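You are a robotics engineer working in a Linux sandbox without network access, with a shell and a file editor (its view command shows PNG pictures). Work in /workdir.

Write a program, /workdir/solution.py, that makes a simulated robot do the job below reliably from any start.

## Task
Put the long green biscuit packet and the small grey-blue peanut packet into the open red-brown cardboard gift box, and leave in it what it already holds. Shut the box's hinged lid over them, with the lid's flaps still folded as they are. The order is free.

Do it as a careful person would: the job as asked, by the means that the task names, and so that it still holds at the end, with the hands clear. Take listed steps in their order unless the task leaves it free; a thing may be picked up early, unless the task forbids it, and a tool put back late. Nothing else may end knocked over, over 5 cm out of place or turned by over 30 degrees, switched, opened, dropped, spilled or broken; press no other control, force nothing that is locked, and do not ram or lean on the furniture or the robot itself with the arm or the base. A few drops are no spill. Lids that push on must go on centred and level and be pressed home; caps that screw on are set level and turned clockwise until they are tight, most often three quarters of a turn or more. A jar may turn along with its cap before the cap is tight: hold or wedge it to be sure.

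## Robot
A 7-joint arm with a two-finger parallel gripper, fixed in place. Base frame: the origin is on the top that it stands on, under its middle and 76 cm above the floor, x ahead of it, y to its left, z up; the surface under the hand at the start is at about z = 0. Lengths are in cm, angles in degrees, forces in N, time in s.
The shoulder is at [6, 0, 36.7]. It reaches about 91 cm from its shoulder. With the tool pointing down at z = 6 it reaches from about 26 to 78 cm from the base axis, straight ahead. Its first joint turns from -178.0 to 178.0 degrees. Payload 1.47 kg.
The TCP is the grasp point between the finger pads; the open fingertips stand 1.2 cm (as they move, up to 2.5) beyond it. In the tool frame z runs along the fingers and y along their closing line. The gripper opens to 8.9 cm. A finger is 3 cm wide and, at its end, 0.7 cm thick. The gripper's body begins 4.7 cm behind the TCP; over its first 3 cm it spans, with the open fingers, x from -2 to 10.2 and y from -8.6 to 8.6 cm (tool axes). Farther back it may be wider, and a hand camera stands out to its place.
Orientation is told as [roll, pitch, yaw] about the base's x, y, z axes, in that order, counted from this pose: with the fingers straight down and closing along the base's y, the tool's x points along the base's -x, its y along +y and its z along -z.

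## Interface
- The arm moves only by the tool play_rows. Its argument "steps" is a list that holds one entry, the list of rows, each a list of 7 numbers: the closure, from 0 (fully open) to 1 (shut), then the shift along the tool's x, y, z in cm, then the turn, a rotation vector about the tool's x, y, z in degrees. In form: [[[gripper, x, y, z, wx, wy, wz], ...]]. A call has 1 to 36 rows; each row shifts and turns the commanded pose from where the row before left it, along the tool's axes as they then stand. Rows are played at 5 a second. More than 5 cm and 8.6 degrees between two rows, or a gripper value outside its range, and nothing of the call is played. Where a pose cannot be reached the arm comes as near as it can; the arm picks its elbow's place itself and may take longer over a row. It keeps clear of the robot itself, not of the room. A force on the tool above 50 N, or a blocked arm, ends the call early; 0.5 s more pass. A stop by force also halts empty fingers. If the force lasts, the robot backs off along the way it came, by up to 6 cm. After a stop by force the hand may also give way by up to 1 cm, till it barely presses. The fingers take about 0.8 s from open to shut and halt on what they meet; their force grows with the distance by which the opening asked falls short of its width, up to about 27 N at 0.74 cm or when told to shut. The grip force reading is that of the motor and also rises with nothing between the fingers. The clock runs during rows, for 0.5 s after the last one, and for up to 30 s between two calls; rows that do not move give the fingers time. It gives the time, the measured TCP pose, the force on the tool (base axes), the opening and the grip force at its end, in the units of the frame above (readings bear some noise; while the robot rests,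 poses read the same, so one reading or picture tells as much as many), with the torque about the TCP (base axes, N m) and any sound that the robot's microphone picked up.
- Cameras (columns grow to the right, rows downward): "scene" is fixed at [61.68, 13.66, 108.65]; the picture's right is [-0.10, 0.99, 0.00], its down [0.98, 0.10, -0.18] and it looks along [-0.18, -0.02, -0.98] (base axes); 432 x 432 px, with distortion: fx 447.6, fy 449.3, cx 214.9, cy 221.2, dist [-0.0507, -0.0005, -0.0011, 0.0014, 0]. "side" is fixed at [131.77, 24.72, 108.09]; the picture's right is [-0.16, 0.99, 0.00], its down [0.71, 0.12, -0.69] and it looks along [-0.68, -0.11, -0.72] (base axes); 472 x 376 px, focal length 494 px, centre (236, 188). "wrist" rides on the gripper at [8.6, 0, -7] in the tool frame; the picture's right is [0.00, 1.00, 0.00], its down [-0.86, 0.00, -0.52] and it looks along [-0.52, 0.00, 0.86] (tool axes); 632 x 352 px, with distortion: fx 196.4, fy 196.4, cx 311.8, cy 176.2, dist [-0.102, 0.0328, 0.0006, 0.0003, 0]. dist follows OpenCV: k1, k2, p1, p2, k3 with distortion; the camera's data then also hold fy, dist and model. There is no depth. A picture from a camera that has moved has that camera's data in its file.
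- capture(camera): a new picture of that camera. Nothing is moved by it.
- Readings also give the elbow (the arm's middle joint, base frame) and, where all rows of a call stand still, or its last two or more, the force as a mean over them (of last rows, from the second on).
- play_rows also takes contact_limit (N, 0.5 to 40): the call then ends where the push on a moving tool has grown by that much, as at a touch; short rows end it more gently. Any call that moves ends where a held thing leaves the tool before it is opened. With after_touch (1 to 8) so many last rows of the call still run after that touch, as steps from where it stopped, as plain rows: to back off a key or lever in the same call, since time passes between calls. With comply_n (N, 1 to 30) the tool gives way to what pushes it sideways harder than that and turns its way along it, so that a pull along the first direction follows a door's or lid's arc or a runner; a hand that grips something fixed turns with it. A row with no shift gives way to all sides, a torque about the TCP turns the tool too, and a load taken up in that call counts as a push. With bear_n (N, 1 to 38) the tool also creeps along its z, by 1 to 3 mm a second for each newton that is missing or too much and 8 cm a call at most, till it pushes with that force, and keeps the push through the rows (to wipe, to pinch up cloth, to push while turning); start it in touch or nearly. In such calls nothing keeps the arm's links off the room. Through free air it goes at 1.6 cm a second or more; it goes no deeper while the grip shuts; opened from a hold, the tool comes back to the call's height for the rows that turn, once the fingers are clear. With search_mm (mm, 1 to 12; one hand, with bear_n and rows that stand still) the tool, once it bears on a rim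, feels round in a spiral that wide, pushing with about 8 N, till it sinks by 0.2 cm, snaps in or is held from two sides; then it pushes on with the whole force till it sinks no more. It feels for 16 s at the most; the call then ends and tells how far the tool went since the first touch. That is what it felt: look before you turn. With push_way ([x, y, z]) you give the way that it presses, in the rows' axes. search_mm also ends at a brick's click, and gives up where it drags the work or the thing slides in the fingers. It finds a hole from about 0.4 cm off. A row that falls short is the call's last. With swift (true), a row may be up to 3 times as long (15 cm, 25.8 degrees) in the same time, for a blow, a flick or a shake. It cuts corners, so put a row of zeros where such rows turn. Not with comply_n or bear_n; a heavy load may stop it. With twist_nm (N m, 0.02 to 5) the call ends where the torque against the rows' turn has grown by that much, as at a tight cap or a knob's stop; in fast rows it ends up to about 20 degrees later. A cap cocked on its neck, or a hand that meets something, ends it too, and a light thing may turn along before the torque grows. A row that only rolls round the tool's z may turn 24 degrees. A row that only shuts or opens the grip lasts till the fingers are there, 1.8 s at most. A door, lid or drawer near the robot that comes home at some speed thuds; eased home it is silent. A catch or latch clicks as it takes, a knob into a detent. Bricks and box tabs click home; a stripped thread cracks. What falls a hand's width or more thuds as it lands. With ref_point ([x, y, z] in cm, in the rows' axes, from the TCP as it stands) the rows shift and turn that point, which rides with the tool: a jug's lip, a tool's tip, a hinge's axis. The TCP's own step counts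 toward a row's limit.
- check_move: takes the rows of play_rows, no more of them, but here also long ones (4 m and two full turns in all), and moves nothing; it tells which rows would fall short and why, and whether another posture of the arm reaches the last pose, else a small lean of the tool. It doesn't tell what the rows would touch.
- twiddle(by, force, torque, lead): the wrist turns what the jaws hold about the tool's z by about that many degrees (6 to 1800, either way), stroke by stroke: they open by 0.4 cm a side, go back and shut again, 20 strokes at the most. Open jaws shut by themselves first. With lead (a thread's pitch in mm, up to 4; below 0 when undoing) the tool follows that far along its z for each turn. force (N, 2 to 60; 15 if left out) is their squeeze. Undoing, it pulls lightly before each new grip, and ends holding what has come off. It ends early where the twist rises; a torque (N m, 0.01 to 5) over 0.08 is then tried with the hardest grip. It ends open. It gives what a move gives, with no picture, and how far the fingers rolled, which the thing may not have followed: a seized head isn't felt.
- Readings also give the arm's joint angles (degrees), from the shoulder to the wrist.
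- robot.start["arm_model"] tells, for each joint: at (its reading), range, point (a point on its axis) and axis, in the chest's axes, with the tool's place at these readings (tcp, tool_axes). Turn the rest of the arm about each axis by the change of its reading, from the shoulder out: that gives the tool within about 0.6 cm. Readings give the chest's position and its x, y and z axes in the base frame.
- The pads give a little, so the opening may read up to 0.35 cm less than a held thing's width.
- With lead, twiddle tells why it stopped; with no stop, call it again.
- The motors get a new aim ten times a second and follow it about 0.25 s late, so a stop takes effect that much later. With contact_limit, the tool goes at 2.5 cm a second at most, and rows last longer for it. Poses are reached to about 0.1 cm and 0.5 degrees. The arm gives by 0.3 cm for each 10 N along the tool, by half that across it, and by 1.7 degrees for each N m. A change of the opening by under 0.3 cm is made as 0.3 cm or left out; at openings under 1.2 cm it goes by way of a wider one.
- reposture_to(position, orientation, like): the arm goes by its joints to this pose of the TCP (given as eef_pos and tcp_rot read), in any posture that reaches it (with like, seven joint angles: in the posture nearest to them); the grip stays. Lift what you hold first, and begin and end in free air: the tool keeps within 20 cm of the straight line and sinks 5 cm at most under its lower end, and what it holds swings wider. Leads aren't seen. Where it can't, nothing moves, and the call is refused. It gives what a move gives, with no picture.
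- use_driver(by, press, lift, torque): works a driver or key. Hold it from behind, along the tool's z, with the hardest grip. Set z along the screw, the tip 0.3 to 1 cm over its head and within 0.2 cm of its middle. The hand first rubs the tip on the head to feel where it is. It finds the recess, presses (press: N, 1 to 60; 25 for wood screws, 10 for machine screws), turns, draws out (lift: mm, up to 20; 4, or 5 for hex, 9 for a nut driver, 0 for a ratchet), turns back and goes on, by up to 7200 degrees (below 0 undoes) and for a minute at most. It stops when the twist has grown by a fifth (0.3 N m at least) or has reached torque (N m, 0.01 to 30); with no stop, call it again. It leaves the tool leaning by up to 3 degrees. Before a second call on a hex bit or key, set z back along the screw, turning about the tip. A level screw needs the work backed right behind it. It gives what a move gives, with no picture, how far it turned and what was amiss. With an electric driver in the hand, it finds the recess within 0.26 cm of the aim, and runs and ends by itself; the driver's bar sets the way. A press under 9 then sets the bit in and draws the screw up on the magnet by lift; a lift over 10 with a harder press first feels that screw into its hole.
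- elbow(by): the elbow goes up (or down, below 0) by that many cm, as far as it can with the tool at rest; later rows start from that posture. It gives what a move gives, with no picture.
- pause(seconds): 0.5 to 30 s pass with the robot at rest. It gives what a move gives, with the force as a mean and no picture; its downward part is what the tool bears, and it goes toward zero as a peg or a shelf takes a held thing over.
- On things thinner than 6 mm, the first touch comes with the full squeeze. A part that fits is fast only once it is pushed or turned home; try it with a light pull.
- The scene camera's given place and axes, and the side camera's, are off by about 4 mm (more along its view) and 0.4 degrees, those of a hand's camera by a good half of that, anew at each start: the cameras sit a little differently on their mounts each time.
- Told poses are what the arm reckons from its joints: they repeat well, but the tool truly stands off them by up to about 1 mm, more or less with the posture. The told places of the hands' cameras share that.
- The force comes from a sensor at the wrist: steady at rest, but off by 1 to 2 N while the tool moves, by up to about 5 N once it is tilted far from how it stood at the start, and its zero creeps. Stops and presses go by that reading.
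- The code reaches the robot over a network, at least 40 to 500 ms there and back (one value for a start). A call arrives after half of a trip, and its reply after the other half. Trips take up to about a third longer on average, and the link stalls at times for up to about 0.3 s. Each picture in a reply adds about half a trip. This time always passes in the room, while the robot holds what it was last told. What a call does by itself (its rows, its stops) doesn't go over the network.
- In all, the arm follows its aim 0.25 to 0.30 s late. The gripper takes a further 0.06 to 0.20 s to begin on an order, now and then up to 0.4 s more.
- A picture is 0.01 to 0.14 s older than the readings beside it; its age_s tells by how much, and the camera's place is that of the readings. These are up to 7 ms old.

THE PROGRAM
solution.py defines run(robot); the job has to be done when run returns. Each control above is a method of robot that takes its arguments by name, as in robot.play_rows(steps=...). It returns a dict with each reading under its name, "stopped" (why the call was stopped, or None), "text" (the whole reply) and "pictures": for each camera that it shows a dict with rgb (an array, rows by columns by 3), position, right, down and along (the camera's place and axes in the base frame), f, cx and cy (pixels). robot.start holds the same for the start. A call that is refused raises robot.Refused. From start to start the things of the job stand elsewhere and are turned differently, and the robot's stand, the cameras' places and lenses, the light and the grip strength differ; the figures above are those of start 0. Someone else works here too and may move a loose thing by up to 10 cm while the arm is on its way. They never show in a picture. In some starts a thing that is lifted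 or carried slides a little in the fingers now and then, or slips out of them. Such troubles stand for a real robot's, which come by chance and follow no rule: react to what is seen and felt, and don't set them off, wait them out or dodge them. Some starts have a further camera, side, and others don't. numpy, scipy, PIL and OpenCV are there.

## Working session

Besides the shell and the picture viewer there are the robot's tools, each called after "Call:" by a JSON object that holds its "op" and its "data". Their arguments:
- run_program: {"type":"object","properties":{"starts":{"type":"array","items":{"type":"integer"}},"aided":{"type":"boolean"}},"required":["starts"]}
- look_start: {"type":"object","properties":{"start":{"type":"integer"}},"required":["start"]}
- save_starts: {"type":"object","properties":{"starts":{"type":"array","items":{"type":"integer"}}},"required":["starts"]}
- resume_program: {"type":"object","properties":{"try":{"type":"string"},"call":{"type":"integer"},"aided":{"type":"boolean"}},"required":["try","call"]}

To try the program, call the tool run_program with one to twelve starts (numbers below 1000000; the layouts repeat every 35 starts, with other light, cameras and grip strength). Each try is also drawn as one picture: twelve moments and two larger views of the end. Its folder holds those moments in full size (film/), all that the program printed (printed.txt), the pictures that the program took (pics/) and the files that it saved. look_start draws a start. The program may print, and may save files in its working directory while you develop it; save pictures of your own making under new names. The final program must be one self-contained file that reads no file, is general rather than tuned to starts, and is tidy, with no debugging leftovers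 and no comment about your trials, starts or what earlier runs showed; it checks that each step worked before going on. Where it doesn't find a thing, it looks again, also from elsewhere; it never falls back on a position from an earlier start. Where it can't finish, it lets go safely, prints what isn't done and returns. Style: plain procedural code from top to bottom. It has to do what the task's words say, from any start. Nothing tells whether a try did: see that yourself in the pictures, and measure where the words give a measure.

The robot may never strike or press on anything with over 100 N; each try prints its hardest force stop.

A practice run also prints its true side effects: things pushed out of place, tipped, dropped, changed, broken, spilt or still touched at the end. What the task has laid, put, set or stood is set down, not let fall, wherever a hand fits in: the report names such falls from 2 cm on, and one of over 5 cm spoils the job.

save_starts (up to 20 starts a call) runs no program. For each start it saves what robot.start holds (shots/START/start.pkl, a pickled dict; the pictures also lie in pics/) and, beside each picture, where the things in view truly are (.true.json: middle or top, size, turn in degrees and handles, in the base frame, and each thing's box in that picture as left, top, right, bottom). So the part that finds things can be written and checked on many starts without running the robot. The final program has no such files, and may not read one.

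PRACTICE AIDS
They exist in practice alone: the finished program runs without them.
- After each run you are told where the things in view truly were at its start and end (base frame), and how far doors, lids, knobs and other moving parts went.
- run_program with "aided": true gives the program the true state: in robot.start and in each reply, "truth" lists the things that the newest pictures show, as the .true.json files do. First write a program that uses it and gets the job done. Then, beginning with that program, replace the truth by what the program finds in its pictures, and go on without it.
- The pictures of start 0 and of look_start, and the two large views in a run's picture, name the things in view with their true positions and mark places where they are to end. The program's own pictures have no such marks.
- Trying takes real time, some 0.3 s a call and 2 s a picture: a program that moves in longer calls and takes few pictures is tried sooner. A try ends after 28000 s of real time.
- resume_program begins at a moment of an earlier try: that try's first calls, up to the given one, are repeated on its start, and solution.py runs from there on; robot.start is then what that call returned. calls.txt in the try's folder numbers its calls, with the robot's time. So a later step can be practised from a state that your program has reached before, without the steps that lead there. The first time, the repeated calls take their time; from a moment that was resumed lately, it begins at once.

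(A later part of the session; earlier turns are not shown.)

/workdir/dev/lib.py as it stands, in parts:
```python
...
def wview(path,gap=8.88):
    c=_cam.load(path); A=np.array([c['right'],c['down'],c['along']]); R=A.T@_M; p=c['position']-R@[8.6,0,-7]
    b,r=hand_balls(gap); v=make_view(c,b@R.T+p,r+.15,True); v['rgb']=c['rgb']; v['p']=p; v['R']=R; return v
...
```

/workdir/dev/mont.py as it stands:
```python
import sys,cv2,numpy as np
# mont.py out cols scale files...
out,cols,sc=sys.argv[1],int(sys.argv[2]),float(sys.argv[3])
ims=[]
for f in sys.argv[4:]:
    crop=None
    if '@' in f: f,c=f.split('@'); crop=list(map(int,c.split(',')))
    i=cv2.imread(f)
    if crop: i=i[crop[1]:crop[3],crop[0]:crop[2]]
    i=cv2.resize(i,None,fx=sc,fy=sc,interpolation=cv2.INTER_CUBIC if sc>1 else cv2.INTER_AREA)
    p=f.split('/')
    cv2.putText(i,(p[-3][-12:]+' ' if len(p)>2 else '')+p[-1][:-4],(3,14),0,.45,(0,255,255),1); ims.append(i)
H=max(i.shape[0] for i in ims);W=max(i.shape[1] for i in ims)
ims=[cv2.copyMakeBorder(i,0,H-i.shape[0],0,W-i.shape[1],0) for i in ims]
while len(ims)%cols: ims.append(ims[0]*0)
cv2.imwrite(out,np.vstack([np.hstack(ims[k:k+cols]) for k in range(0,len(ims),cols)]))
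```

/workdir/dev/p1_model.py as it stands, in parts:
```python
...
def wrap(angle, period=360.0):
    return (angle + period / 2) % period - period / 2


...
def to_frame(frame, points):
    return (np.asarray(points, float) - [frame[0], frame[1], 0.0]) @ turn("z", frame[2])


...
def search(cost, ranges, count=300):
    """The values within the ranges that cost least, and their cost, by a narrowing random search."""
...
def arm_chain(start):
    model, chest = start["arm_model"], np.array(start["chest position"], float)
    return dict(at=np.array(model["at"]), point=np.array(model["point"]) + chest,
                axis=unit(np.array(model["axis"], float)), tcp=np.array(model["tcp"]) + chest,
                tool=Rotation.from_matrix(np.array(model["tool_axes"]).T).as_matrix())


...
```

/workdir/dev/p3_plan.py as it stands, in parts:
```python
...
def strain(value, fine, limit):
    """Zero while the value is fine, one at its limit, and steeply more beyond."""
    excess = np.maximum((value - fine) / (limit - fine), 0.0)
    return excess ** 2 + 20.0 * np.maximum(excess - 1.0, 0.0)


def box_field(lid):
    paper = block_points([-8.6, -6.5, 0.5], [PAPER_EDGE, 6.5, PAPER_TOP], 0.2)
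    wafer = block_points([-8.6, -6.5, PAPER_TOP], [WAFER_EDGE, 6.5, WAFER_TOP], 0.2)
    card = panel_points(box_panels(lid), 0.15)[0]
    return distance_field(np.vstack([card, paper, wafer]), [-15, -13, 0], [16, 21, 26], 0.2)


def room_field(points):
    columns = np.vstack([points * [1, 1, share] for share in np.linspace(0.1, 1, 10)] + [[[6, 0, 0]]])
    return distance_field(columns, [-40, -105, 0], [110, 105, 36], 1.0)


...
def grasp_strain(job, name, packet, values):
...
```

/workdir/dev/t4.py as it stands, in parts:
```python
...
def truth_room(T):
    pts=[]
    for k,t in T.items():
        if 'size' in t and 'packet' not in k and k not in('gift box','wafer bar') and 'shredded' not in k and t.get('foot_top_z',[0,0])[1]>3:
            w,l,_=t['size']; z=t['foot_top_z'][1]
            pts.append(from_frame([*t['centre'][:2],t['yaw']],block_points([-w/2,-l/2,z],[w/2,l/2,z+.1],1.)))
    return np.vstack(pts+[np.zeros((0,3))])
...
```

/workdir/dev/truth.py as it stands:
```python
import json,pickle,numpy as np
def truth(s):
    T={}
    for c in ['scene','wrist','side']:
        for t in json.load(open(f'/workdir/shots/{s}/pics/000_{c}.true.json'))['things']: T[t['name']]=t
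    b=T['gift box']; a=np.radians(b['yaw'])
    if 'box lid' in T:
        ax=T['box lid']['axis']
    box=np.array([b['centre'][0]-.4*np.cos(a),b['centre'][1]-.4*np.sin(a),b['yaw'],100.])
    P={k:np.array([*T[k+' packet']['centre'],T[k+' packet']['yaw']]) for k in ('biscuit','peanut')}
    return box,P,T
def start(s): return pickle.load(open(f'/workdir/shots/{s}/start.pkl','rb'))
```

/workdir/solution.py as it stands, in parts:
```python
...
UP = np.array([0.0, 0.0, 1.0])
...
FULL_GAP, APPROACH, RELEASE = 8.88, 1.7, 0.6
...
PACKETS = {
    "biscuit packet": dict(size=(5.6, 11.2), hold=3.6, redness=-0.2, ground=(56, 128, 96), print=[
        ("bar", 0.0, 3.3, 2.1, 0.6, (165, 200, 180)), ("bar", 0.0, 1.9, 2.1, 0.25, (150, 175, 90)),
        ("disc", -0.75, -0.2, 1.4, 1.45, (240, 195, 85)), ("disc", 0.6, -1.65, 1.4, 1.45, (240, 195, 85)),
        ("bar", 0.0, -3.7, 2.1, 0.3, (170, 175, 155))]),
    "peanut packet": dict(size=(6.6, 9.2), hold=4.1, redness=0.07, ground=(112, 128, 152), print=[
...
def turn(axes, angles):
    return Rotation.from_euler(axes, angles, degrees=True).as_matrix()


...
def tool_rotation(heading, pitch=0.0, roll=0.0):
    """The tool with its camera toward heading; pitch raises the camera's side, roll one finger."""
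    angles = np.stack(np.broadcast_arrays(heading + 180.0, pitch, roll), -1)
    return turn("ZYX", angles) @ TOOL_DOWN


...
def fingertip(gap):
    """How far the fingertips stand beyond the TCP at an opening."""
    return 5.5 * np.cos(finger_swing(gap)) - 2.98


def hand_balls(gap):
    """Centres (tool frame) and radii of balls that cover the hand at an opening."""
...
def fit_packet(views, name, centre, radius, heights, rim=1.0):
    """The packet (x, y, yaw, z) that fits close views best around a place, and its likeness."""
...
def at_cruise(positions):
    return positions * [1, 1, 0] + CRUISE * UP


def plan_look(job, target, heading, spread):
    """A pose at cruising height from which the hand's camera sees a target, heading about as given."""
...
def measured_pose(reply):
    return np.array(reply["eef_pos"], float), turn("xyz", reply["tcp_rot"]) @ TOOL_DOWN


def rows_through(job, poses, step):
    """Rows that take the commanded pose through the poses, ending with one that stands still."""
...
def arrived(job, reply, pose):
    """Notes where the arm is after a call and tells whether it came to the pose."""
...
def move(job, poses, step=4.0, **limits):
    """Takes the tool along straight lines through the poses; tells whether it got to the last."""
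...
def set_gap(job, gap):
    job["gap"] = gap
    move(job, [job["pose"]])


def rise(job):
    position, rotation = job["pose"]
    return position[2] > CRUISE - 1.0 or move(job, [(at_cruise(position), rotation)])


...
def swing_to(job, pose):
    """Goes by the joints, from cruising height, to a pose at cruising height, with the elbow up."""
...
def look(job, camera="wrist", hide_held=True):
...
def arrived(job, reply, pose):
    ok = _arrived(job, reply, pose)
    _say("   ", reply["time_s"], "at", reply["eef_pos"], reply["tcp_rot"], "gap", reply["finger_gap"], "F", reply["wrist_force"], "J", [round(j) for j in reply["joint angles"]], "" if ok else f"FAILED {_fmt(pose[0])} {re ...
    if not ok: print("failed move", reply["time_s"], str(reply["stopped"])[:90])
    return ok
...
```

View /tmp/m.png

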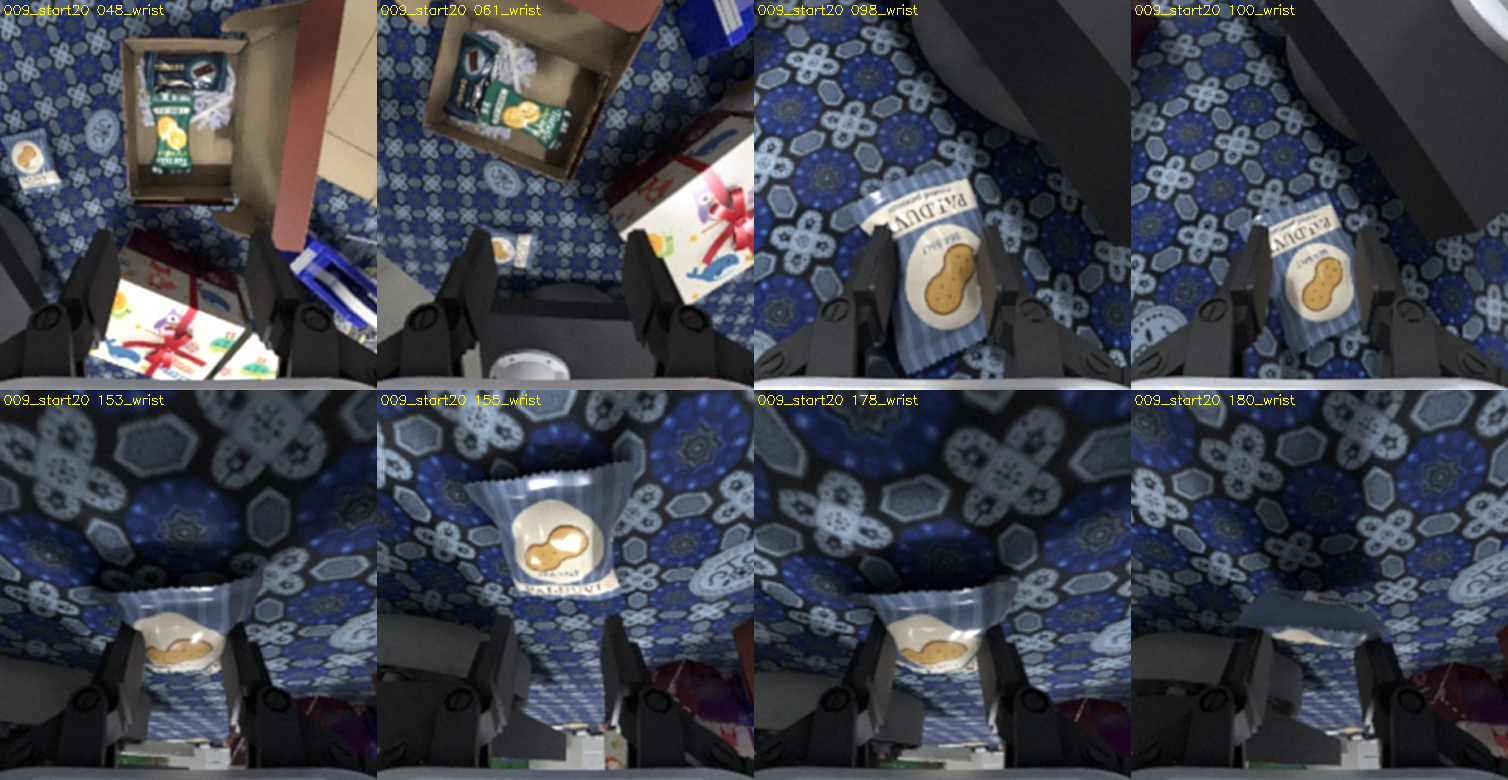

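```bash
cd /workdir/dev; cat > t7.py <<'E'
from lib import *
exec(open('t4.py').read().split('card=box_field')[0].split('import time')[1])
card=box_field(100.)
for s in range(35):
    box,P,T=truth(s); job=dict(arm=arm_chain(start(s)),box=box,card=card,room=room_field(truth_room(T)),packed={})
    o=f'{s:2d} box r{np.hypot(box[0]-6,box[1]):3.0f}'
    for n in ('biscuit','peanut'):
        name=n+' packet'; pk=np.array([*P[n][:2],P[n][3],1.3])
        def cost(v): return grasp_strain(job,name,pk,v)+strain(np.abs(v[:,2]),0,5)+strain(np.abs(v[:,1]),0,25)
        v,c=min((search(cost,[(f-18,f+18),(-45,45),(-13,13),(0,1)],120) for f in (0,180)),key=lambda p:p[1])
        o+=f' | {n[:4]} r{np.hypot(pk[0]-6,pk[1]):3.0f} db{np.hypot(*(pk[:2]-box[:2])):3.0f} c{c:5.1f} t{wrap(v[0],180):4.0f} p{v[1]:4.0f} r{v[2]:4.0f}'
    print(o,flush=True)
E
python3 t7.py
```

```text
 0 box r 38 | bisc r 34 db 18 c  0.3 t   0 p  -6 r  -0 | pean r 70 db 45 c  0.0 t  -0 p   1 r  -0
 1 box r 69 | bisc r 75 db 23 c  0.9 t   7 p -17 r   2 | pean r 21 db 52 c  0.6 t   2 p  -8 r   1
 2 box r 41 | bisc r 57 db 31 c  0.0 t  -0 p  -0 r   0 | pean r 32 db 24 c  0.3 t  -0 p  -6 r  -0
 3 box r 78 | bisc r 64 db 22 c  0.0 t   0 p  -0 r   0 | pean r 19 db 62 c  1.8 t -14 p -18 r  -1
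 4 box r 76 | bisc r 70 db 31 c  0.0 t  -0 p   2 r  -0 | pean r 31 db 46 c  0.3 t  -0 p  -0 r  -0
 5 box r 39 | bisc r 60 db 40 c  0.0 t  -0 p   0 r   0 | pean r 33 db 22 c  0.3 t  -0 p   6 r   0
 6 box r 62 | bisc r 71 db 22 c  0.0 t   0 p   3 r  -0 | pean r 41 db 30 c  0.1 t   0 p   6 r  -0
 7 box r 52 | bisc r 82 db 31 c  4.4 t  12 p  27 r  -3 | pean r 34 db 20 c  0.3 t   0 p  -0 r  -0
 8 box r 40 | bisc r 63 db 24 c  0.0 t  -0 p   0 r   0 | pean r 19 db 26 c  0.7 t   0 p  -4 r   0
 9 box r 42 | bisc r 75 db 41 c  0.5 t   3 p -13 r   1 | pean r 18 db 24 c  1.0 t  -9 p -11 r  -1
10 box r 63 | bisc r 73 db 31 c  1.1 t   3 p   3 r  -4 | pean r 25 db 43 c  0.4 t  -0 p  -5 r  -0
11 box r 35 | bisc r 58 db 36 c  0.0 t  -0 p  -0 r   0 | pean r 30 db 25 c  0.3 t  -0 p   0 r  -0
12 box r 32 | bisc r 60 db 31 c  0.0 t  -0 p   0 r   0 | pean r 44 db 23 c  0.1 t   0 p   2 r  -0
13 box r 45 | bisc r 67 db 24 c  0.0 t  -0 p   0 r   0 | pean r 39 db 22 c  0.2 t  -0 p   2 r   0
14 box r 61 | bisc r 79 db 29 c  1.1 t  -2 p  22 r   0 | pean r 32 db 36 c  0.3 t  -0 p  -0 r  -0
15 box r 40 | bisc r 67 db 40 c  0.0 t  -0 p   0 r   0 | pean r 31 db 20 c  0.3 t  -0 p   0 r  -0
16 box r 67 | bisc r 78 db 29 c  0.8 t   3 p -18 r   1 | pean r 47 db 31 c  0.0 t  -0 p  -4 r  -0
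17 box r 48 | bisc r 39 db 15 c  2.5 t -14 p  18 r   1 | pean r 27 db 23 c  0.3 t   1 p  -3 r   0
18 box r 58 | bisc r 72 db 26 c  0.3 t   3 p   8 r  -1 | pean r 59 db 25 c  0.0 t  -0 p  -0 r   0
19 box r 68 | bisc r 47 db 22 c  0.1 t   0 p  -4 r   0 | pean r 21 db 49 c  2.9 t -18 p -20 r  -2
20 box r 41 | bisc r 60 db 39 c  0.0 t  -0 p   0 r   0 | pean r 18 db 23 c 12.0 t -18 p -25 r  -4
21 box r 64 | bisc r 82 db 21 c 13.6 t   7 p -36 r   0 | pean r 25 db 39 c  0.4 t   0 p  -5 r   0
22 box r 55 | bisc r 70 db 25 c  0.0 t  -0 p   2 r  -0 | pean r 31 db 34 c  0.7 t   6 p  11 r  -0
23 box r 77 | bisc r 79 db 19 c  6.0 t  18 p  27 r  -5 | pean r 28 db 49 c  0.3 t  -0 p  -1 r  -0
24 box r 51 | bisc r 74 db 25 c  0.3 t  -2 p -10 r  -1 | pean r 25 db 30 c  1.7 t -14 p -11 r  -0
25 box r 44 | bisc r 62 db 24 c  0.0 t  -0 p   0 r   0 | pean r 36 db 21 c  0.3 t  -0 p  -5 r  -0
26 box r 81 | bisc r 82 db 22 c  7.3 t  10 p  31 r  -2 | pean r 30 db 55 c  0.3 t  -0 p   0 r  -0
27 box r 51 | bisc r 80 db 43 c  1.2 t  -1 p  22 r   0 | pean r 30 db 33 c  1.0 t   9 p  10 r  -1
28 box r 66 | bisc r 81 db 22 c  2.6 t  -9 p  25 r   2 | pean r 16 db 56 c  1.1 t  10 p  -9 r   0
29 box r 34 | bisc r 64 db 34 c  0.0 t  -0 p   0 r   0 | pean r 16 db 18 c  3.6 t   2 p  25 r  -2
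30 box r 58 | bisc r 53 db 28 c  0.0 t  -0 p  -0 r   0 | pean r 18 db 41 c  1.4 t  -5 p -19 r  -0
31 box r 47 | bisc r 62 db 19 c  0.0 t  -0 p   0 r   0 | pean r 36 db 26 c  0.2 t   0 p  -6 r   0
32 box r 49 | bisc r 61 db 26 c  0.0 t  -0 p   0 r   0 | pean r 25 db 32 c  0.5 t   0 p   3 r  -0
33 box r 42 | bisc r 71 db 38 c  0.1 t   1 p   6 r  -1 | pean r 36 db 28 c  0.2 t  -0 p  -6 r  -0
34 box r 50 | bisc r 55 db 26 c  0.0 t  -0 p   0 r   0 | pean r 16 db 34 c  0.7 t  -1 p  -8 r  -1
```

```bash
cd /workdir/dev; cat > x_grasp.py <<'E'

np.set_printoptions(precision=2, suppress=True, linewidth=200)
def run(robot):
    job = dict(robot=robot, arm=arm_chain(robot.start), cameras=[], reply=robot.start, pose=measured_pose(robot.start), gap=FULL_GAP, mount=np.zeros(6), held=None, packed={})
    T = {t["name"]: t for t in robot.start["truth"][::-1]}
    b = T["gift box"]; job.update(box=np.array([*b["centre"][:2], b["yaw"], 100.]), card=box_field(100.), room=room_field(np.zeros((0, 3))))
    rb = round(np.hypot(b["centre"][0] - 6, b["centre"][1]) / 1.0)
    G = [(25,0,0),(-25,0,0),(35,0,0),(-35,0,0),(0,5,0),(20,5,0),(0,9,0),(25,0,.7),(-25,4,.7),(0,0,0)]
    D = [("d",0,.6,0),("d",0,1.0,90),("d",25,.8,180),("d",25,.8,270),("d",-25,1.2,90),("d",35,1.2,0)]
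    name, trials = {35: ("biscuit packet", G), 32: ("biscuit packet", D + G[:2]), 67: ("peanut packet", G), 58: ("peanut packet", D + G[:2])}[min((35,32,67,58), key=lambda r: abs(r - rb))]
    packet = np.array([*T[name]["centre"][:2], T[name]["yaw"], 1.3]); W = PACKETS[name]["size"][0]
    def true():
        r = robot.capture(camera="wrist")
        c = [t["centre"] for t in r["truth"] if t["name"] == name]
        return np.array(min(c, key=lambda c: np.linalg.norm(c[:2] - packet[:2]))) if c else np.full(3, np.nan)
    def low(R, g):
        c, r = hand_balls(g); return (R[2] @ c.T - r).min()
    job["gap"] = W + APPROACH
    for trial in trials:
        swing_to(job, plan_look(job, np.r_[packet[:2], 1.3], np.degrees(np.arctan2(packet[1], packet[0] - 6)), 60.))
        packet, q = fit_packet([look(job)], name, packet, 9.0, [1.3]); c0 = true()
        pitch = trial[1] if trial[0] == "d" else trial[0]
        vals = np.array([[f, pitch, 0 if trial[0] == "d" else trial[1], 0] for f in (0, 180)], float)
        cs = grasp_strain(job, name, packet, vals); v = vals[cs.argmin()]
        R = tool_rotation(packet[2] + 90 + v[0], v[1], v[2])
        def at(g, h):
            p = np.r_[packet[:2], 0] - (fingertip(g) - .7) * R[:, 2]; p[2] = h - low(R, g); return p
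        if trial[0] == "d":
            job["gap"] = 0.0
            swing_to(job, (at_cruise(at(0, 0)), R)); move(job, [(at(0, 3), R)])
            move(job, [(at(0, 1.8 - trial[2]), R)], .5); F = job["reply"]["wrist_force"]
            way = 5 * turn("z", packet[2] + trial[3])[:, 0]
            move(job, [(job["pose"][0] + way, R)], .6); F2 = job["reply"]["wrist_force"]; true()
            move(job, [(job["pose"][0] + 6 * UP, R)], 1.5); c1 = true()
            print(trial, f"q{q:.2f} yaw {packet[2]:.0f}", "F", F, F2, "way", way[:2], "moved", c1 - c0)
            packet[:2] = c1[:2]; job["gap"] = W + APPROACH; rise(job)
            continue
        g0, hold = W + APPROACH, PACKETS[name]["hold"] - trial[2]
        job["gap"] = g0
        swing_to(job, (at_cruise(at(g0, 0)), R)); set_gap(job, g0); move(job, [(at(g0, 3), R)])
        move(job, [(at(g0, .8), R)], 1.0)
        move(job, [(at(g0, -.6), R)], .12, contact_limit=2.0)
        touch = job["reply"]["eef_pos"][2] + low(R, g0); Ft = job["reply"]["wrist_force"]
        h = min(touch, .3) + .12
        move(job, [(at(g0, h), R)])
        rows = []
        for g in np.linspace(g0, hold, int((g0 - hold) / .4) + 1)[1:]:
            job["gap"] = g; rows += rows_through(job, [(at(g, h), R)], 4.)[:-1]; job["pose"] = (at(g, h), R)
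        reply = robot.play_rows(steps=[rows + [rows[-1][:1] + [0] * 6] * 2]); arrived(job, reply, job["pose"]); Fc = reply["wrist_force"]
        p = job["pose"][0]; rel = lambda: true() - job["pose"][0]
        r0 = rel(); move(job, [(p + 6 * UP, R)], 1.5); r1 = rel()
        for a in ([7, 0, 0], [0, 7, 0]): move(job, [(p + 7 * UP + a, R), (p + 7 * UP - a, R), (p + 6 * UP, R)], 4.)
        r2 = rel()
        move(job, [(p + .2 * UP, R)], 1.); set_gap(job, W + RELEASE); rise(job)
        print(trial, f"q{q:.2f} s{cs.min():.0f} touch {touch:.2f} F {Ft[2]} {Fc[2]} gap {reply['finger_gap']}", "grip", r0, "lift", r1 - r0, "shake", r2 - r0)
E
cat p1_* p2_* p3_* p4_* x_grasp.py > ../solution.py; python3 -c "compile(open('../solution.py').read(),'s','exec')"
```

```text
(no output)
```

Call:
{"op": "run_program", "data": {"starts": [11,12,16,18], "aided": true}}

```text
start 11: the program ran to its end; ended at 334 s after 190 calls; force stops 0; side effects: none; picture: runs/010_start11/film.png
truly, at the start (base frame, cm): biscuit packet middle [41.8, 45.6, 1.0], turned 142.0 degrees; gift box middle [39.9, 9.2, 3.2], turned -42.0 degrees; peanut packet middle [20.3, 26.0, 1.0], turned -29.0 degrees; box lid middle [45.0, 15.5, 13.0], turned to -10.0 degrees (shut 90.0, open -90.0); box tuck flap middle [44.9, 15.4, 19.7], turned to 102.0 degrees (shut 90.0, open 0.0); box left lid wing middle [37.2, 19.8, 13.0], turned to 88.0 degrees (shut 90.0, open 0.0); box right lid wing middle [50.1, 8.1, 13.0], turned to 88.0 degrees (shut 90.0, open 0.0); wafer bar middle [34.9, 13.7, 2.5], turned -42.0 degrees; handful of shredded paper middle [36.6, 12.2, 0.9], turned -42.0 degrees
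truly, at the end (base frame, cm): biscuit packet middle [37.5, 47.8, 0.8]; gift box middle [39.9, 9.2, 3.2], turned -42.0 degrees; peanut packet middle [20.3, 26.0, 1.0], turned -29.0 degrees; box lid middle [45.0, 15.5, 13.0], turned to -10.0 degrees (shut 90.0, open -90.0); box left lid wing middle [37.2, 19.8, 13.0], turned to 88.0 degrees (shut 90.0, open 0.0); box tuck flap middle [44.9, 15.4, 19.7], turned to 102.0 degrees (shut 90.0, open 0.0); wafer bar middle [34.9, 13.7, 2.5], turned -42.0 degrees; box right lid wing middle [50.1, 8.1, 13.0], turned to 88.0 degrees (shut 90.0, open 0.0); handful of shredded paper middle [36.6, 12.2, 0.9], turned -42.0 degrees
truly, parts that move: box lid turns from 90 (shut) to -90 (open) degrees: -10 at the start, -10 to -10 on the way, -10 at the end; box tuck flap turns from 90 (shut) to 0 (open) degrees: 102 at the start, 102 to 102 on the way, 102 at the end; box left lid wing turns from 90 (shut) to 0 (open) degrees: 88 at the start, 88 to 88 on the way, 88 at the end; box right lid wing turns from 90 (shut) to 0 (open) degrees: 88 at the start, 88 to 88 on the way, 88 at the end; upper blank left front tab turns from 90 (shut) to 0 (open) degrees: 0 at the start, 0 to 0 on the way, 0 at the end; lower blank left front tab turns from 90 (shut) to 0 (open) degrees: 0 at the start, 0 to 0 on the way, 0 at the end; lower blank front wall turns from 90 (shut) to 0 (open) degrees: 0 at the start, 0 to 0 on the way, 0 at the end; upper blank front wall turns from 90 (shut) to 0 (open) degrees: 0 at the start, 0 to 0 on the way, 0 at the end
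(25, 0, 0) q0.84 s1 touch 0.22 F 0.6 0.1 gap 3.55 grip [ 0.25  0.53 -2.16] lift [0.1 0.  0. ] shake [0. 0. 0.]
(-25, 0, 0) q0.79 s1 touch 0.19 F 0.4 0.0 gap 3.55 grip [-0.7  -0.78 -2.13] lift [ 0.   0.1 -0.1] shake [-0.03 -0.05 -0.03]
(35, 0, 0) q0.79 s1 touch 0.21 F 0.7 0.4 gap 3.55 grip [ 0.44  0.71 -2.13] lift [ 0.   0.  -0.2] shake [-0.1  0.  -0.2]
(-35, 0, 0) q0.78 s1 touch 0.21 F 0.2 -0.3 gap 3.55 grip [ 0.34  0.61 -2.13] lift [-0.1  0.  -0.1] shake [-0.1  0.  -0.1]
(0, 5, 0) q0.78 s0 touch 0.03 F 0.7 -0.1 gap 3.55 grip [-0.08 -0.29 -1.88] lift [-0.1  0.  -0.1] shake [-0.1  0.  -0.1]
(20, 5, 0) q0.78 s1 touch 0.20 F 0.6 0.2 gap 3.65 grip [ 0.42  0.29 -2.29] lift [-0.2  0.  -0.3] shake [-0.1  0.  -0.2]
(0, 9, 0) q0.78 s0 touch 0.07 F 0.4 0.3 gap 3.55 grip [ 0.07 -0.36 -2.16] lift [ 0.   0.  -0.1] shake [ 0.   0.  -0.1]
(25, 0, 0.7) q0.78 s1 touch 0.20 F 0.7 0.1 gap 2.88 grip [ 0.3   0.41 -2.18] lift [0. 0. 0.] shake [-0.1  0.   0. ]
(-25, 4, 0.7) q0.76 s1 touch 0.21 F 0.5 0.4 gap 2.91 grip [-0.64 -1.06 -2.3 ] lift [ 0.   0.  -0.1] shake [ 0.14  0.01 -0.13]
(0, 0, 0) q0.76 s0 touch 0.07 F 0.6 0.1 gap 3.65 grip [-0.15 -0.05 -1.83] lift [0. 0. 0.] shake [-0.1  0.   0. ]

start 12: the program ran to its end; ended at 165 s after 104 calls; force stops 0; side effects: none; picture: runs/010_start12/film.png
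truly, at the start (base frame, cm): biscuit packet middle [42.8, 47.3, 1.0], turned -171.0 degrees; gift box middle [33.1, 17.2, 3.2], turned -140.0 degrees; peanut packet middle [26.4, 39.5, 1.0], turned -104.0 degrees; box lid middle [38.6, 11.2, 13.0], turned to -10.0 degrees (shut 90.0, open -90.0)
truly, at the end (base frame, cm): biscuit packet middle [37.5, 45.7, 0.8]; gift box middle [33.1, 17.2, 3.2], turned -140.0 degrees; peanut packet middle [26.4, 39.5, 1.0], turned -104.0 degrees; box lid middle [38.6, 11.2, 13.0], turned to -10.0 degrees (shut 90.0, open -90.0); box left lid wing middle [44.0, 18.4, 13.0], turned to 88.0 degrees (shut 90.0, open 0.0); wafer bar middle [38.3, 21.5, 2.5], turned -140.0 degrees; box tuck flap middle [38.5, 11.3, 19.7], turned to 102.0 degrees (shut 90.0, open 0.0); handful of shredded paper middle [36.5, 20.0, 0.9], turned -140.0 degrees; box right lid wing middle [30.6, 7.3, 13.0], turned to 88.0 degrees (shut 90.0, open 0.0)
truly, parts that move: box lid turns from 90 (shut) to -90 (open) degrees: -10 at the start, -10 to -10 on the way, -10 at the end; box left lid wing turns from 90 (shut) to 0 (open) degrees: 88 at the start, 88 to 88 on the way, 88 at the end; box tuck flap turns from 90 (shut) to 0 (open) degrees: 102 at the start, 102 to 102 on the way, 102 at the end; box right lid wing turns from 90 (shut) to 0 (open) degrees: 88 at the start, 88 to 88 on the way, 88 at the end; lower blank front wall turns from 90 (shut) to 0 (open) degrees: 0 at the start, 0 to 0 on the way, 0 at the end; upper blank front wall turns from 90 (shut) to 0 (open) degrees: 0 at the start, 0 to 0 on the way, 0 at the end; upper blank left front tab turns from 90 (shut) to 0 (open) degrees: 0 at the start, 0 to 0 on the way, 0 at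 the end; lower blank left front tab turns from 90 (shut) to 0 (open) degrees: 0 at the start, 0 to 0 on the way, 0 at the end
('d', 0, 0.6, 0) q0.81 yaw 190 F [0.5, 0.1, 1.8] [0.8, -0.4, 1.0] way [-4.92 -0.87] moved [-4.8 -0.8 -0.2]
('d', 0, 1.0, 90) q0.79 yaw 190 F [0.3, 0.0, 2.1] [0.5, 0.6, 1.1] way [ 0.87 -4.92] moved [ 0.9 -4.9  0. ]
('d', 25, 0.8, 180) q0.80 yaw 190 F [0.3, 0.0, 1.0] [-0.3, 0.1, 0.9] way [4.92 0.87] moved [3.6 1.2 0. ]
('d', 25, 0.8, 270) q0.82 yaw 158 F [-0.2, -0.1, 1.4] [0.3, -0.6, 0.5] way [1.87 4.64] moved [1.2 3.5 0. ]
('d', -25, 1.2, 90) q0.83 yaw 150 F [0.3, 0.1, 1.9] [1.0, 0.1, 1.2] way [-2.5  -4.33] moved [-2.1 -4.   0. ]
('d', 35, 1.2, 0) q0.80 yaw 144 F [0.2, -0.1, 1.9] [0.7, -0.1, 1.2] way [-4.05  2.94] moved [-3.8  3.   0. ]
(25, 0, 0) q0.80 s1 touch 0.18 F 1.0 0.7 gap 3.48 grip [-0.71 -1.11 -2.12] lift [ 0.   0.  -0.2] shake [ 0.04  0.08 -0.59]
(-25, 0, 0) q0.75 s0 touch 0.20 F 0.9 0.7 gap 3.52 grip [-0.7  -1.08 -2.14] lift [ 0.   0.  -0.1] shake [-0.07  0.02 -0.22]

start 16: the program ran to its end; ended at 356 s after 190 calls; force stops 0; side effects: none; picture: runs/010_start16/film.png
truly, at the start (base frame, cm): biscuit packet middle [54.0, 60.9, 1.0], turned 111.0 degrees; gift box middle [64.9, 33.7, 3.2], turned 47.0 degrees; peanut packet middle [34.1, 38.0, 1.0], turned -180.0 degrees; box lid middle [58.7, 38.9, 13.0], turned to -10.0 degrees (shut 90.0, open -90.0); box left lid wing middle [54.3, 31.1, 13.0], turned to 88.0 degrees (shut 90.0, open 0.0); box tuck flap middle [58.8, 38.8, 19.7], turned to 102.0 degrees (shut 90.0, open 0.0)
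truly, at the end (base frame, cm): biscuit packet middle [54.0, 60.9, 1.0], turned 111.0 degrees; gift box middle [64.9, 33.7, 3.2], turned 47.0 degrees; peanut packet middle [32.7, 38.8, 0.9]; box lid middle [58.7, 38.9, 13.0], turned to -10.0 degrees (shut 90.0, open -90.0); box left lid wing middle [54.3, 31.1, 13.0], turned to 88.0 degrees (shut 90.0, open 0.0); box tuck flap middle [58.8, 38.8, 19.7], turned to 102.0 degrees (shut 90.0, open 0.0); box right lid wing middle [66.1, 43.9, 13.0], turned to 88.0 degrees (shut 90.0, open 0.0); wafer bar middle [60.3, 28.8, 2.5], turned 47.0 degrees; gift with a red bow middle [57.8, 13.9, 10.0], turned -134.0 degrees; handful of shredded paper middle [61.9, 30.4, 0.9], turned 47.0 degrees; maroon gift middle [58.0, 14.0, 3.2], turned -135.0 degrees
truly, parts that move: box lid turns from 90 (shut) to -90 (open) degrees: -10 at the start, -10 to -10 on the way, -10 at the end; box left lid wing turns from 90 (shut) to 0 (open) degrees: 88 at the start, 88 to 88 on the way, 88 at the end; box tuck flap turns from 90 (shut) to 0 (open) degrees: 102 at the start, 102 to 102 on the way, 102 at the end; box right lid wing turns from 90 (shut) to 0 (open) degrees: 88 at the start, 88 to 88 on the way, 88 at the end
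(25, 0, 0) q0.89 s0 touch 0.17 F 0.5 0.3 gap 4.12 grip [-0.1  -0.97 -1.96] lift [ 0.1  0.  -0.2] shake [ 0.1  0.  -0.3]
(-25, 0, 0) q0.88 s0 touch 0.16 F 0.7 0.3 gap 4.15 grip [ 0.   -0.82 -1.95] lift [ 0.   0.  -0.5] shake [ 0.   0.1 -0.6]
(35, 0, 0) q0.88 s1 touch 0.22 F 1.1 0.3 gap 4.09 grip [ 0.05 -1.22 -2.  ] lift [-0.1  0.1 -0.2] shake [-0.1  0.  -0.2]
(-35, 0, 0) q0.88 s1 touch 0.18 F 0.6 0.6 gap 4.09 grip [ 0.   -1.22 -1.96] lift [ 0.   0.  -0.3] shake [ 0.   0.  -0.3]
(0, 5, 0) q0.89 s0 touch 0.05 F 0.8 0.5 gap 4.12 grip [-0.2  -0.2  -1.77] lift [-0.1  0.  -0.1] shake [-0.1  0.  -0.1]
(20, 5, 0) q0.89 s0 touch 0.17 F 0.7 0.7 gap 3.97 grip [-0.32 -0.62 -2.14] lift [-0.1  0.  -0.2] shake [-0.1  0.  -0.4]
(0, 9, 0) q0.89 s0 touch 0.05 F 1.1 0.5 gap 4.15 grip [-0.37 -0.13 -1.92] lift [-0.1  0.  -0.3] shake [-0.1  0.1 -0.4]
(25, 0, 0.7) q0.89 s0 touch 0.16 F 0.7 0.8 gap 3.44 grip [-0.2  -0.89 -1.91] lift [-0.1  0.  -0.2] shake [-0.2  0.  -0.4]
(-25, 4, 0.7) q0.88 s0 touch 0.16 F 0.5 0.6 gap 3.44 grip [ 0.07 -0.85 -2.04] lift [ 0.   0.  -0.2] shake [ 0.   0.  -0.2]
(0, 0, 0) q0.88 s0 touch 0.06 F 0.6 0.3 gap 4.15 grip [ 0.   -0.05 -1.58] lift [ 0.  -0.1 -0. ] shake [ 0.  0. -0.]

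start 18: the program ran to its end; ended at 160 s after 105 calls; force stops 0; side effects: peanuts on the floor; peanuts was dropped, not set down; peanut packet was let fall 73 cm into its place; picture: runs/010_start18/film.png
truly, at the start (base frame, cm): biscuit packet middle [46.8, 59.5, 1.0], turned -109.0 degrees; gift box middle [52.7, 34.0, 3.2], turned 155.0 degrees; peanut packet middle [35.5, 51.2, 1.0], turned 138.0 degrees; box lid middle [49.5, 26.5, 13.0], turned to -10.0 degrees (shut 90.0, open -90.0); gift with a red bow middle [50.7, 6.9, 10.0], turned -134.0 degrees; box tuck flap middle [49.6, 26.6, 19.7], turned to 102.0 degrees (shut 90.0, open 0.0); gift with a pink bow middle [64.2, -6.9, 10.0], turned -136.0 degrees; maroon gift middle [50.9, 6.9, 3.2], turned -135.0 degrees; box left lid wing middle [58.3, 24.6, 13.0], turned to 88.0 degrees (shut 90.0, open 0.0); gift with a pink knot middle [64.3, -6.7, 3.2], turned -134.0 degrees; piece of tape middle [72.9, 8.0, 7.6], turned -142.0 degrees; box right lid wing middle [42.6, 32.1, 13.0], turned to 88.0 degrees (shut 90.0, open 0.0)
truly, at the end (base frame, cm): biscuit packet middle [46.8, 59.5, 1.0], turned -109.0 degrees; gift box middle [52.7, 34.0, 3.2], turned 155.0 degrees; peanut packet middle [24.6, 54.6, -75.1]; box lid middle [49.5, 26.5, 13.0], turned to -10.0 degrees (shut 90.0, open -90.0); box right lid wing middle [42.6, 32.1, 13.0], turned to 88.0 degrees (shut 90.0, open 0.0); box tuck flap middle [49.6, 26.6, 19.7], turned to 102.0 degrees (shut 90.0, open 0.0); box left lid wing middle [58.3, 24.6, 13.0], turned to 88.0 degrees (shut 90.0, open 0.0); handful of shredded paper middle [56.6, 32.1, 0.9], turned 155.0 degrees
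truly, parts that move: box lid turns from 90 (shut) to -90 (open) degrees: -10 at the start, -10 to -10 on the way, -10 at the end; box tuck flap turns from 90 (shut) to 0 (open) degrees: 102 at the start, 102 to 102 on the way, 102 at the end; box left lid wing turns from 90 (shut) to 0 (open) degrees: 88 at the start, 88 to 88 on the way, 88 at the end; box right lid wing turns from 90 (shut) to 0 (open) degrees: 88 at the start, 88 to 88 on the way, 88 at the end
('d', 0, 0.6, 0) q0.74 yaw 142 F [-0.3, 0.0, 1.3] [-0.1, -0.1, 0.1] way [-3.94  3.08] moved [-10.9   3.4 -76.1]
('d', 0, 1.0, 90) q0.26 yaw 248 F [-0.2, 0.1, 0.2] [-0.3, -0.2, 0.1] way [ 4.64 -1.87] moved [0. 0. 0.]
('d', 25, 0.8, 180) q0.26 yaw 182 F [-0.4, 0.0, -0.1] [-0.3, 0.0, -0.1] way [5.   0.17] moved [0. 0. 0.]
('d', 25, 0.8, 270) q0.26 yaw 182 F [-0.4, 0.0, 0.0] [-0.4, -0.2, 0.3] way [-0.17  5.  ] moved [0. 0. 0.]
('d', -25, 1.2, 90) q0.27 yaw 272 F [-0.5, -0.2, 0.2] [-0.4, 0.0, 0.1] way [5.   0.17] moved [0. 0. 0.]
('d', 35, 1.2, 0) q0.26 yaw 182 F [-0.3, -0.2, 0.2] [-0.3, -0.4, 0.2] way [-5.   -0.17] moved [0. 0. 0.]
(25, 0, 0) q0.26 s0 touch -0.26 F 0.3 -0.1 gap 4.12 grip [ -3.02   2.13 -77.63] lift [ 0.  0. -6.] shake [ 0.02 -5.74 -6.88]
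(-25, 0, 0) q0.28 s0 touch -0.53 F -0.2 -0.1 gap 4.12 grip [ -2.33   4.07 -77.36] lift [ 0.  0. -6.] shake [ 0.  0. -6.]
```

```bash
cd /workdir; P=runs/010_start18/pics; ls $P/*.png | head -8 | xargs -n1 basename | tr '\n' ' '; python3 dev/mont.py /tmp/m.png 2 1 $P/000_scene.png $(ls $P/*_wrist.png | sed -n '2p;4p;5p')
```

```text
000_scene.png 000_side.png 000_wrist.png 002_wrist.png 003_wrist.png 010_wrist.png 012_wrist.png 016_wrist.png 
```

View /tmp/m.png

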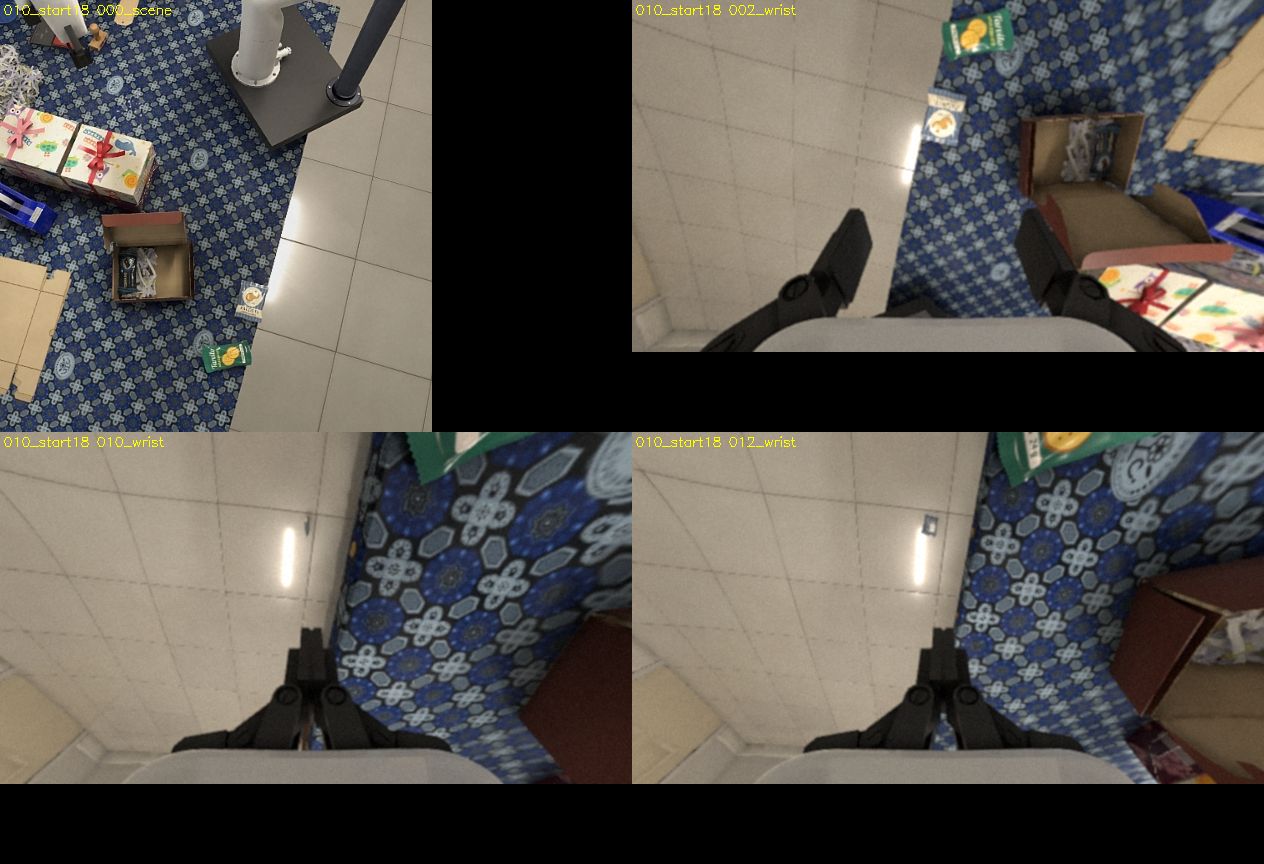

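```bash
cd /workdir/dev; cat > t8.py <<'E'
from lib import *
import glob
# in-box fits with several rims
for run,pic,name,box in [('009_start20','048','biscuit',[9.38,-40.55]),('009_start20','061','biscuit',[9.38,-40.55]),('009_start20','110','peanut',[9.38,-40.55])]:
    v=wview(f'../runs/{run}/pics/{pic}_wrist.png',6.2)
    for rim in (-.1,-.6,-1.0,-1.3):
        print(run,pic,name,rim,*fit_packet([v],name+' packet',np.array(box),6.,[1.3,2.3,3.3,4.3],rim))
for run,name,g in (('010_start11','biscuit packet',3.6),('010_start16','peanut packet',4.1)):
    F=sorted(glob.glob(f'../runs/{run}/pics/*_wrist.png'))[1:]
    c=np.array(truth(int(run[9:]))[1][name.split()[0]][:2])
    for k in range(0,len(F)-4,5):
        p,q=fit_packet([wview(F[k],7.3)],name,c,9.,[1.3]); c=p[:2]
        v=wview(F[k+2],g); o=''
        for rim in (1.,-.6,-1.2):
            p2,q2=fit_packet([v],name,p,4.,[1.8],rim); o+=f' | {to_frame(p,[*p2[:2],0])[:2]} {wrap(p2[2]-p[2]):.0f} q{q2:.2f}'
        print(run,k//5,o)
E
python3 t8.py
```

```text
009_start20 048 biscuit -0.1 [  8.58 -38.15  72.     1.3 ] 0.38156936
009_start20 048 biscuit -0.6 [  8.58 -38.15  76.     1.3 ] 0.5298568
009_start20 048 biscuit -1.0 [  8.58 -38.15  74.     1.3 ] 0.58052933
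009_start20 048 biscuit -1.3 [  8.58 -38.    68.     1.3 ] 0.5770446
009_start20 061 biscuit -0.1 [  8.73 -38.65  72.     1.3 ] 0.48809493
009_start20 061 biscuit -0.6 [  8.58 -38.7   74.     1.3 ] 0.5977055
009_start20 061 biscuit -1.0 [  8.73 -38.55  70.     1.3 ] 0.6291329
009_start20 061 biscuit -1.3 [  8.58 -38.55  68.     1.3 ] 0.6296645
009_start20 110 peanut -0.1 [ 14.38 -36.95 338.     4.3 ] 0.403577
009_start20 110 peanut -0.6 [ 14.53 -36.95 336.     4.3 ] 0.43673205
009_start20 110 peanut -1.0 [ 10.88 -37.2  118.     1.3 ] 0.43441543
009_start20 110 peanut -1.3 [ 10.88 -37.35 116.     1.3 ] 0.5192188
010_start11 0  | [0.41 0.13] 0 q0.68 | [0.41 0.13] -2 q0.64 | [0.43 0.34] -6 q0.74
010_start11 1  | [ 0.23 -0.71] 178 q0.52 | [-0.13 -0.48] 164 q0.47 | [ 0.02 -0.68] 164 q0.58
010_start11 2  | [0.32 0.24] 0 q0.68 | [0.32 0.24] -4 q0.70 | [0.26 0.32] -4 q0.81
010_start11 3  | [-0.12  1.7 ] 0 q0.29 | [-0.88 -1.94] 134 q0.24 | [-1.03 -2.23] 124 q0.27
010_start11 4  | [-0.   -0.68] -176 q0.58 | [-0.21 -0.65] 176 q0.51 | [0.47 0.46] -10 q0.66
010_start11 5  | [0.29 0.03] -2 q0.66 | [0.2  0.15] -2 q0.62 | [0.26 0.32] -6 q0.70
010_start11 6  | [ 0.44 -0.18] -2 q0.59 | [ 0.5  -0.01] -6 q0.55 | [0.4  0.29] -8 q0.66
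010_start11 7  | [0.32 0.24] -2 q0.64 | [0.32 0.24] -6 q0.61 | [0.39 0.4 ] -6 q0.72
010_start11 8  | [ 0.11 -0.76] -180 q0.50 | [-0.07 -0.77] 162 q0.47 | [ 0.09 -0.97] 166 q0.62
010_start11 9  | [-0.   -0.68] -180 q0.59 | [-0.12 -0.77] 174 q0.52 | [0.35 0.37] -8 q0.67
010_start16 0  | [-0.    0.25] 0 q0.73 | [-0.    0.15] 4 q0.68 | [-0. -0.] 4 q0.71
010_start16 1  | [-0.   3.2] -180 q0.62 | [-0.   3.2] -180 q0.61 | [-0.   0.9] 0 q0.61
010_start16 2  | [-0.15  0.25] -4 q0.77 | [-0.15  0.1 ] 0 q0.72 | [-0.15  0.1 ] 0 q0.77
010_start16 3  | [-0.   4.6] -180 q0.61 | [-0.   4.6] -180 q0.50 | [-0.15  2.4 ] 4 q0.41
010_start16 4  | [-0.15 -0.15] -4 q0.67 | [-0.   -0.15] 4 q0.63 | [-0.   -0.25] 4 q0.63
010_start16 5  | [0.09 0.25] -2 q0.68 | [ 0.01 -0.15] -2 q0.63 | [ 0.01 -0.15] -2 q0.62
010_start16 6  | [-0.14 -0.16] -8 q0.67 | [ 0.01 -0.15] 0 q0.63 | [ 0.02 -0.25] 2 q0.63
010_start16 7  | [0.11 0.27] 8 q0.66 | [-0. -0.] 2 q0.61 | [ 0.02 -0.15] 4 q0.60
010_start16 8  | [-0.01  4.04] -178 q0.62 | [-0.16  4.02] -172 q0.55 | [0.09 4.05] -178 q0.53
010_start16 9  | [-0.15 -0.02] 0 q0.73 | [0.03 0.51] 8 q0.68 | [-0.09  0.64] 0 q0.70
```

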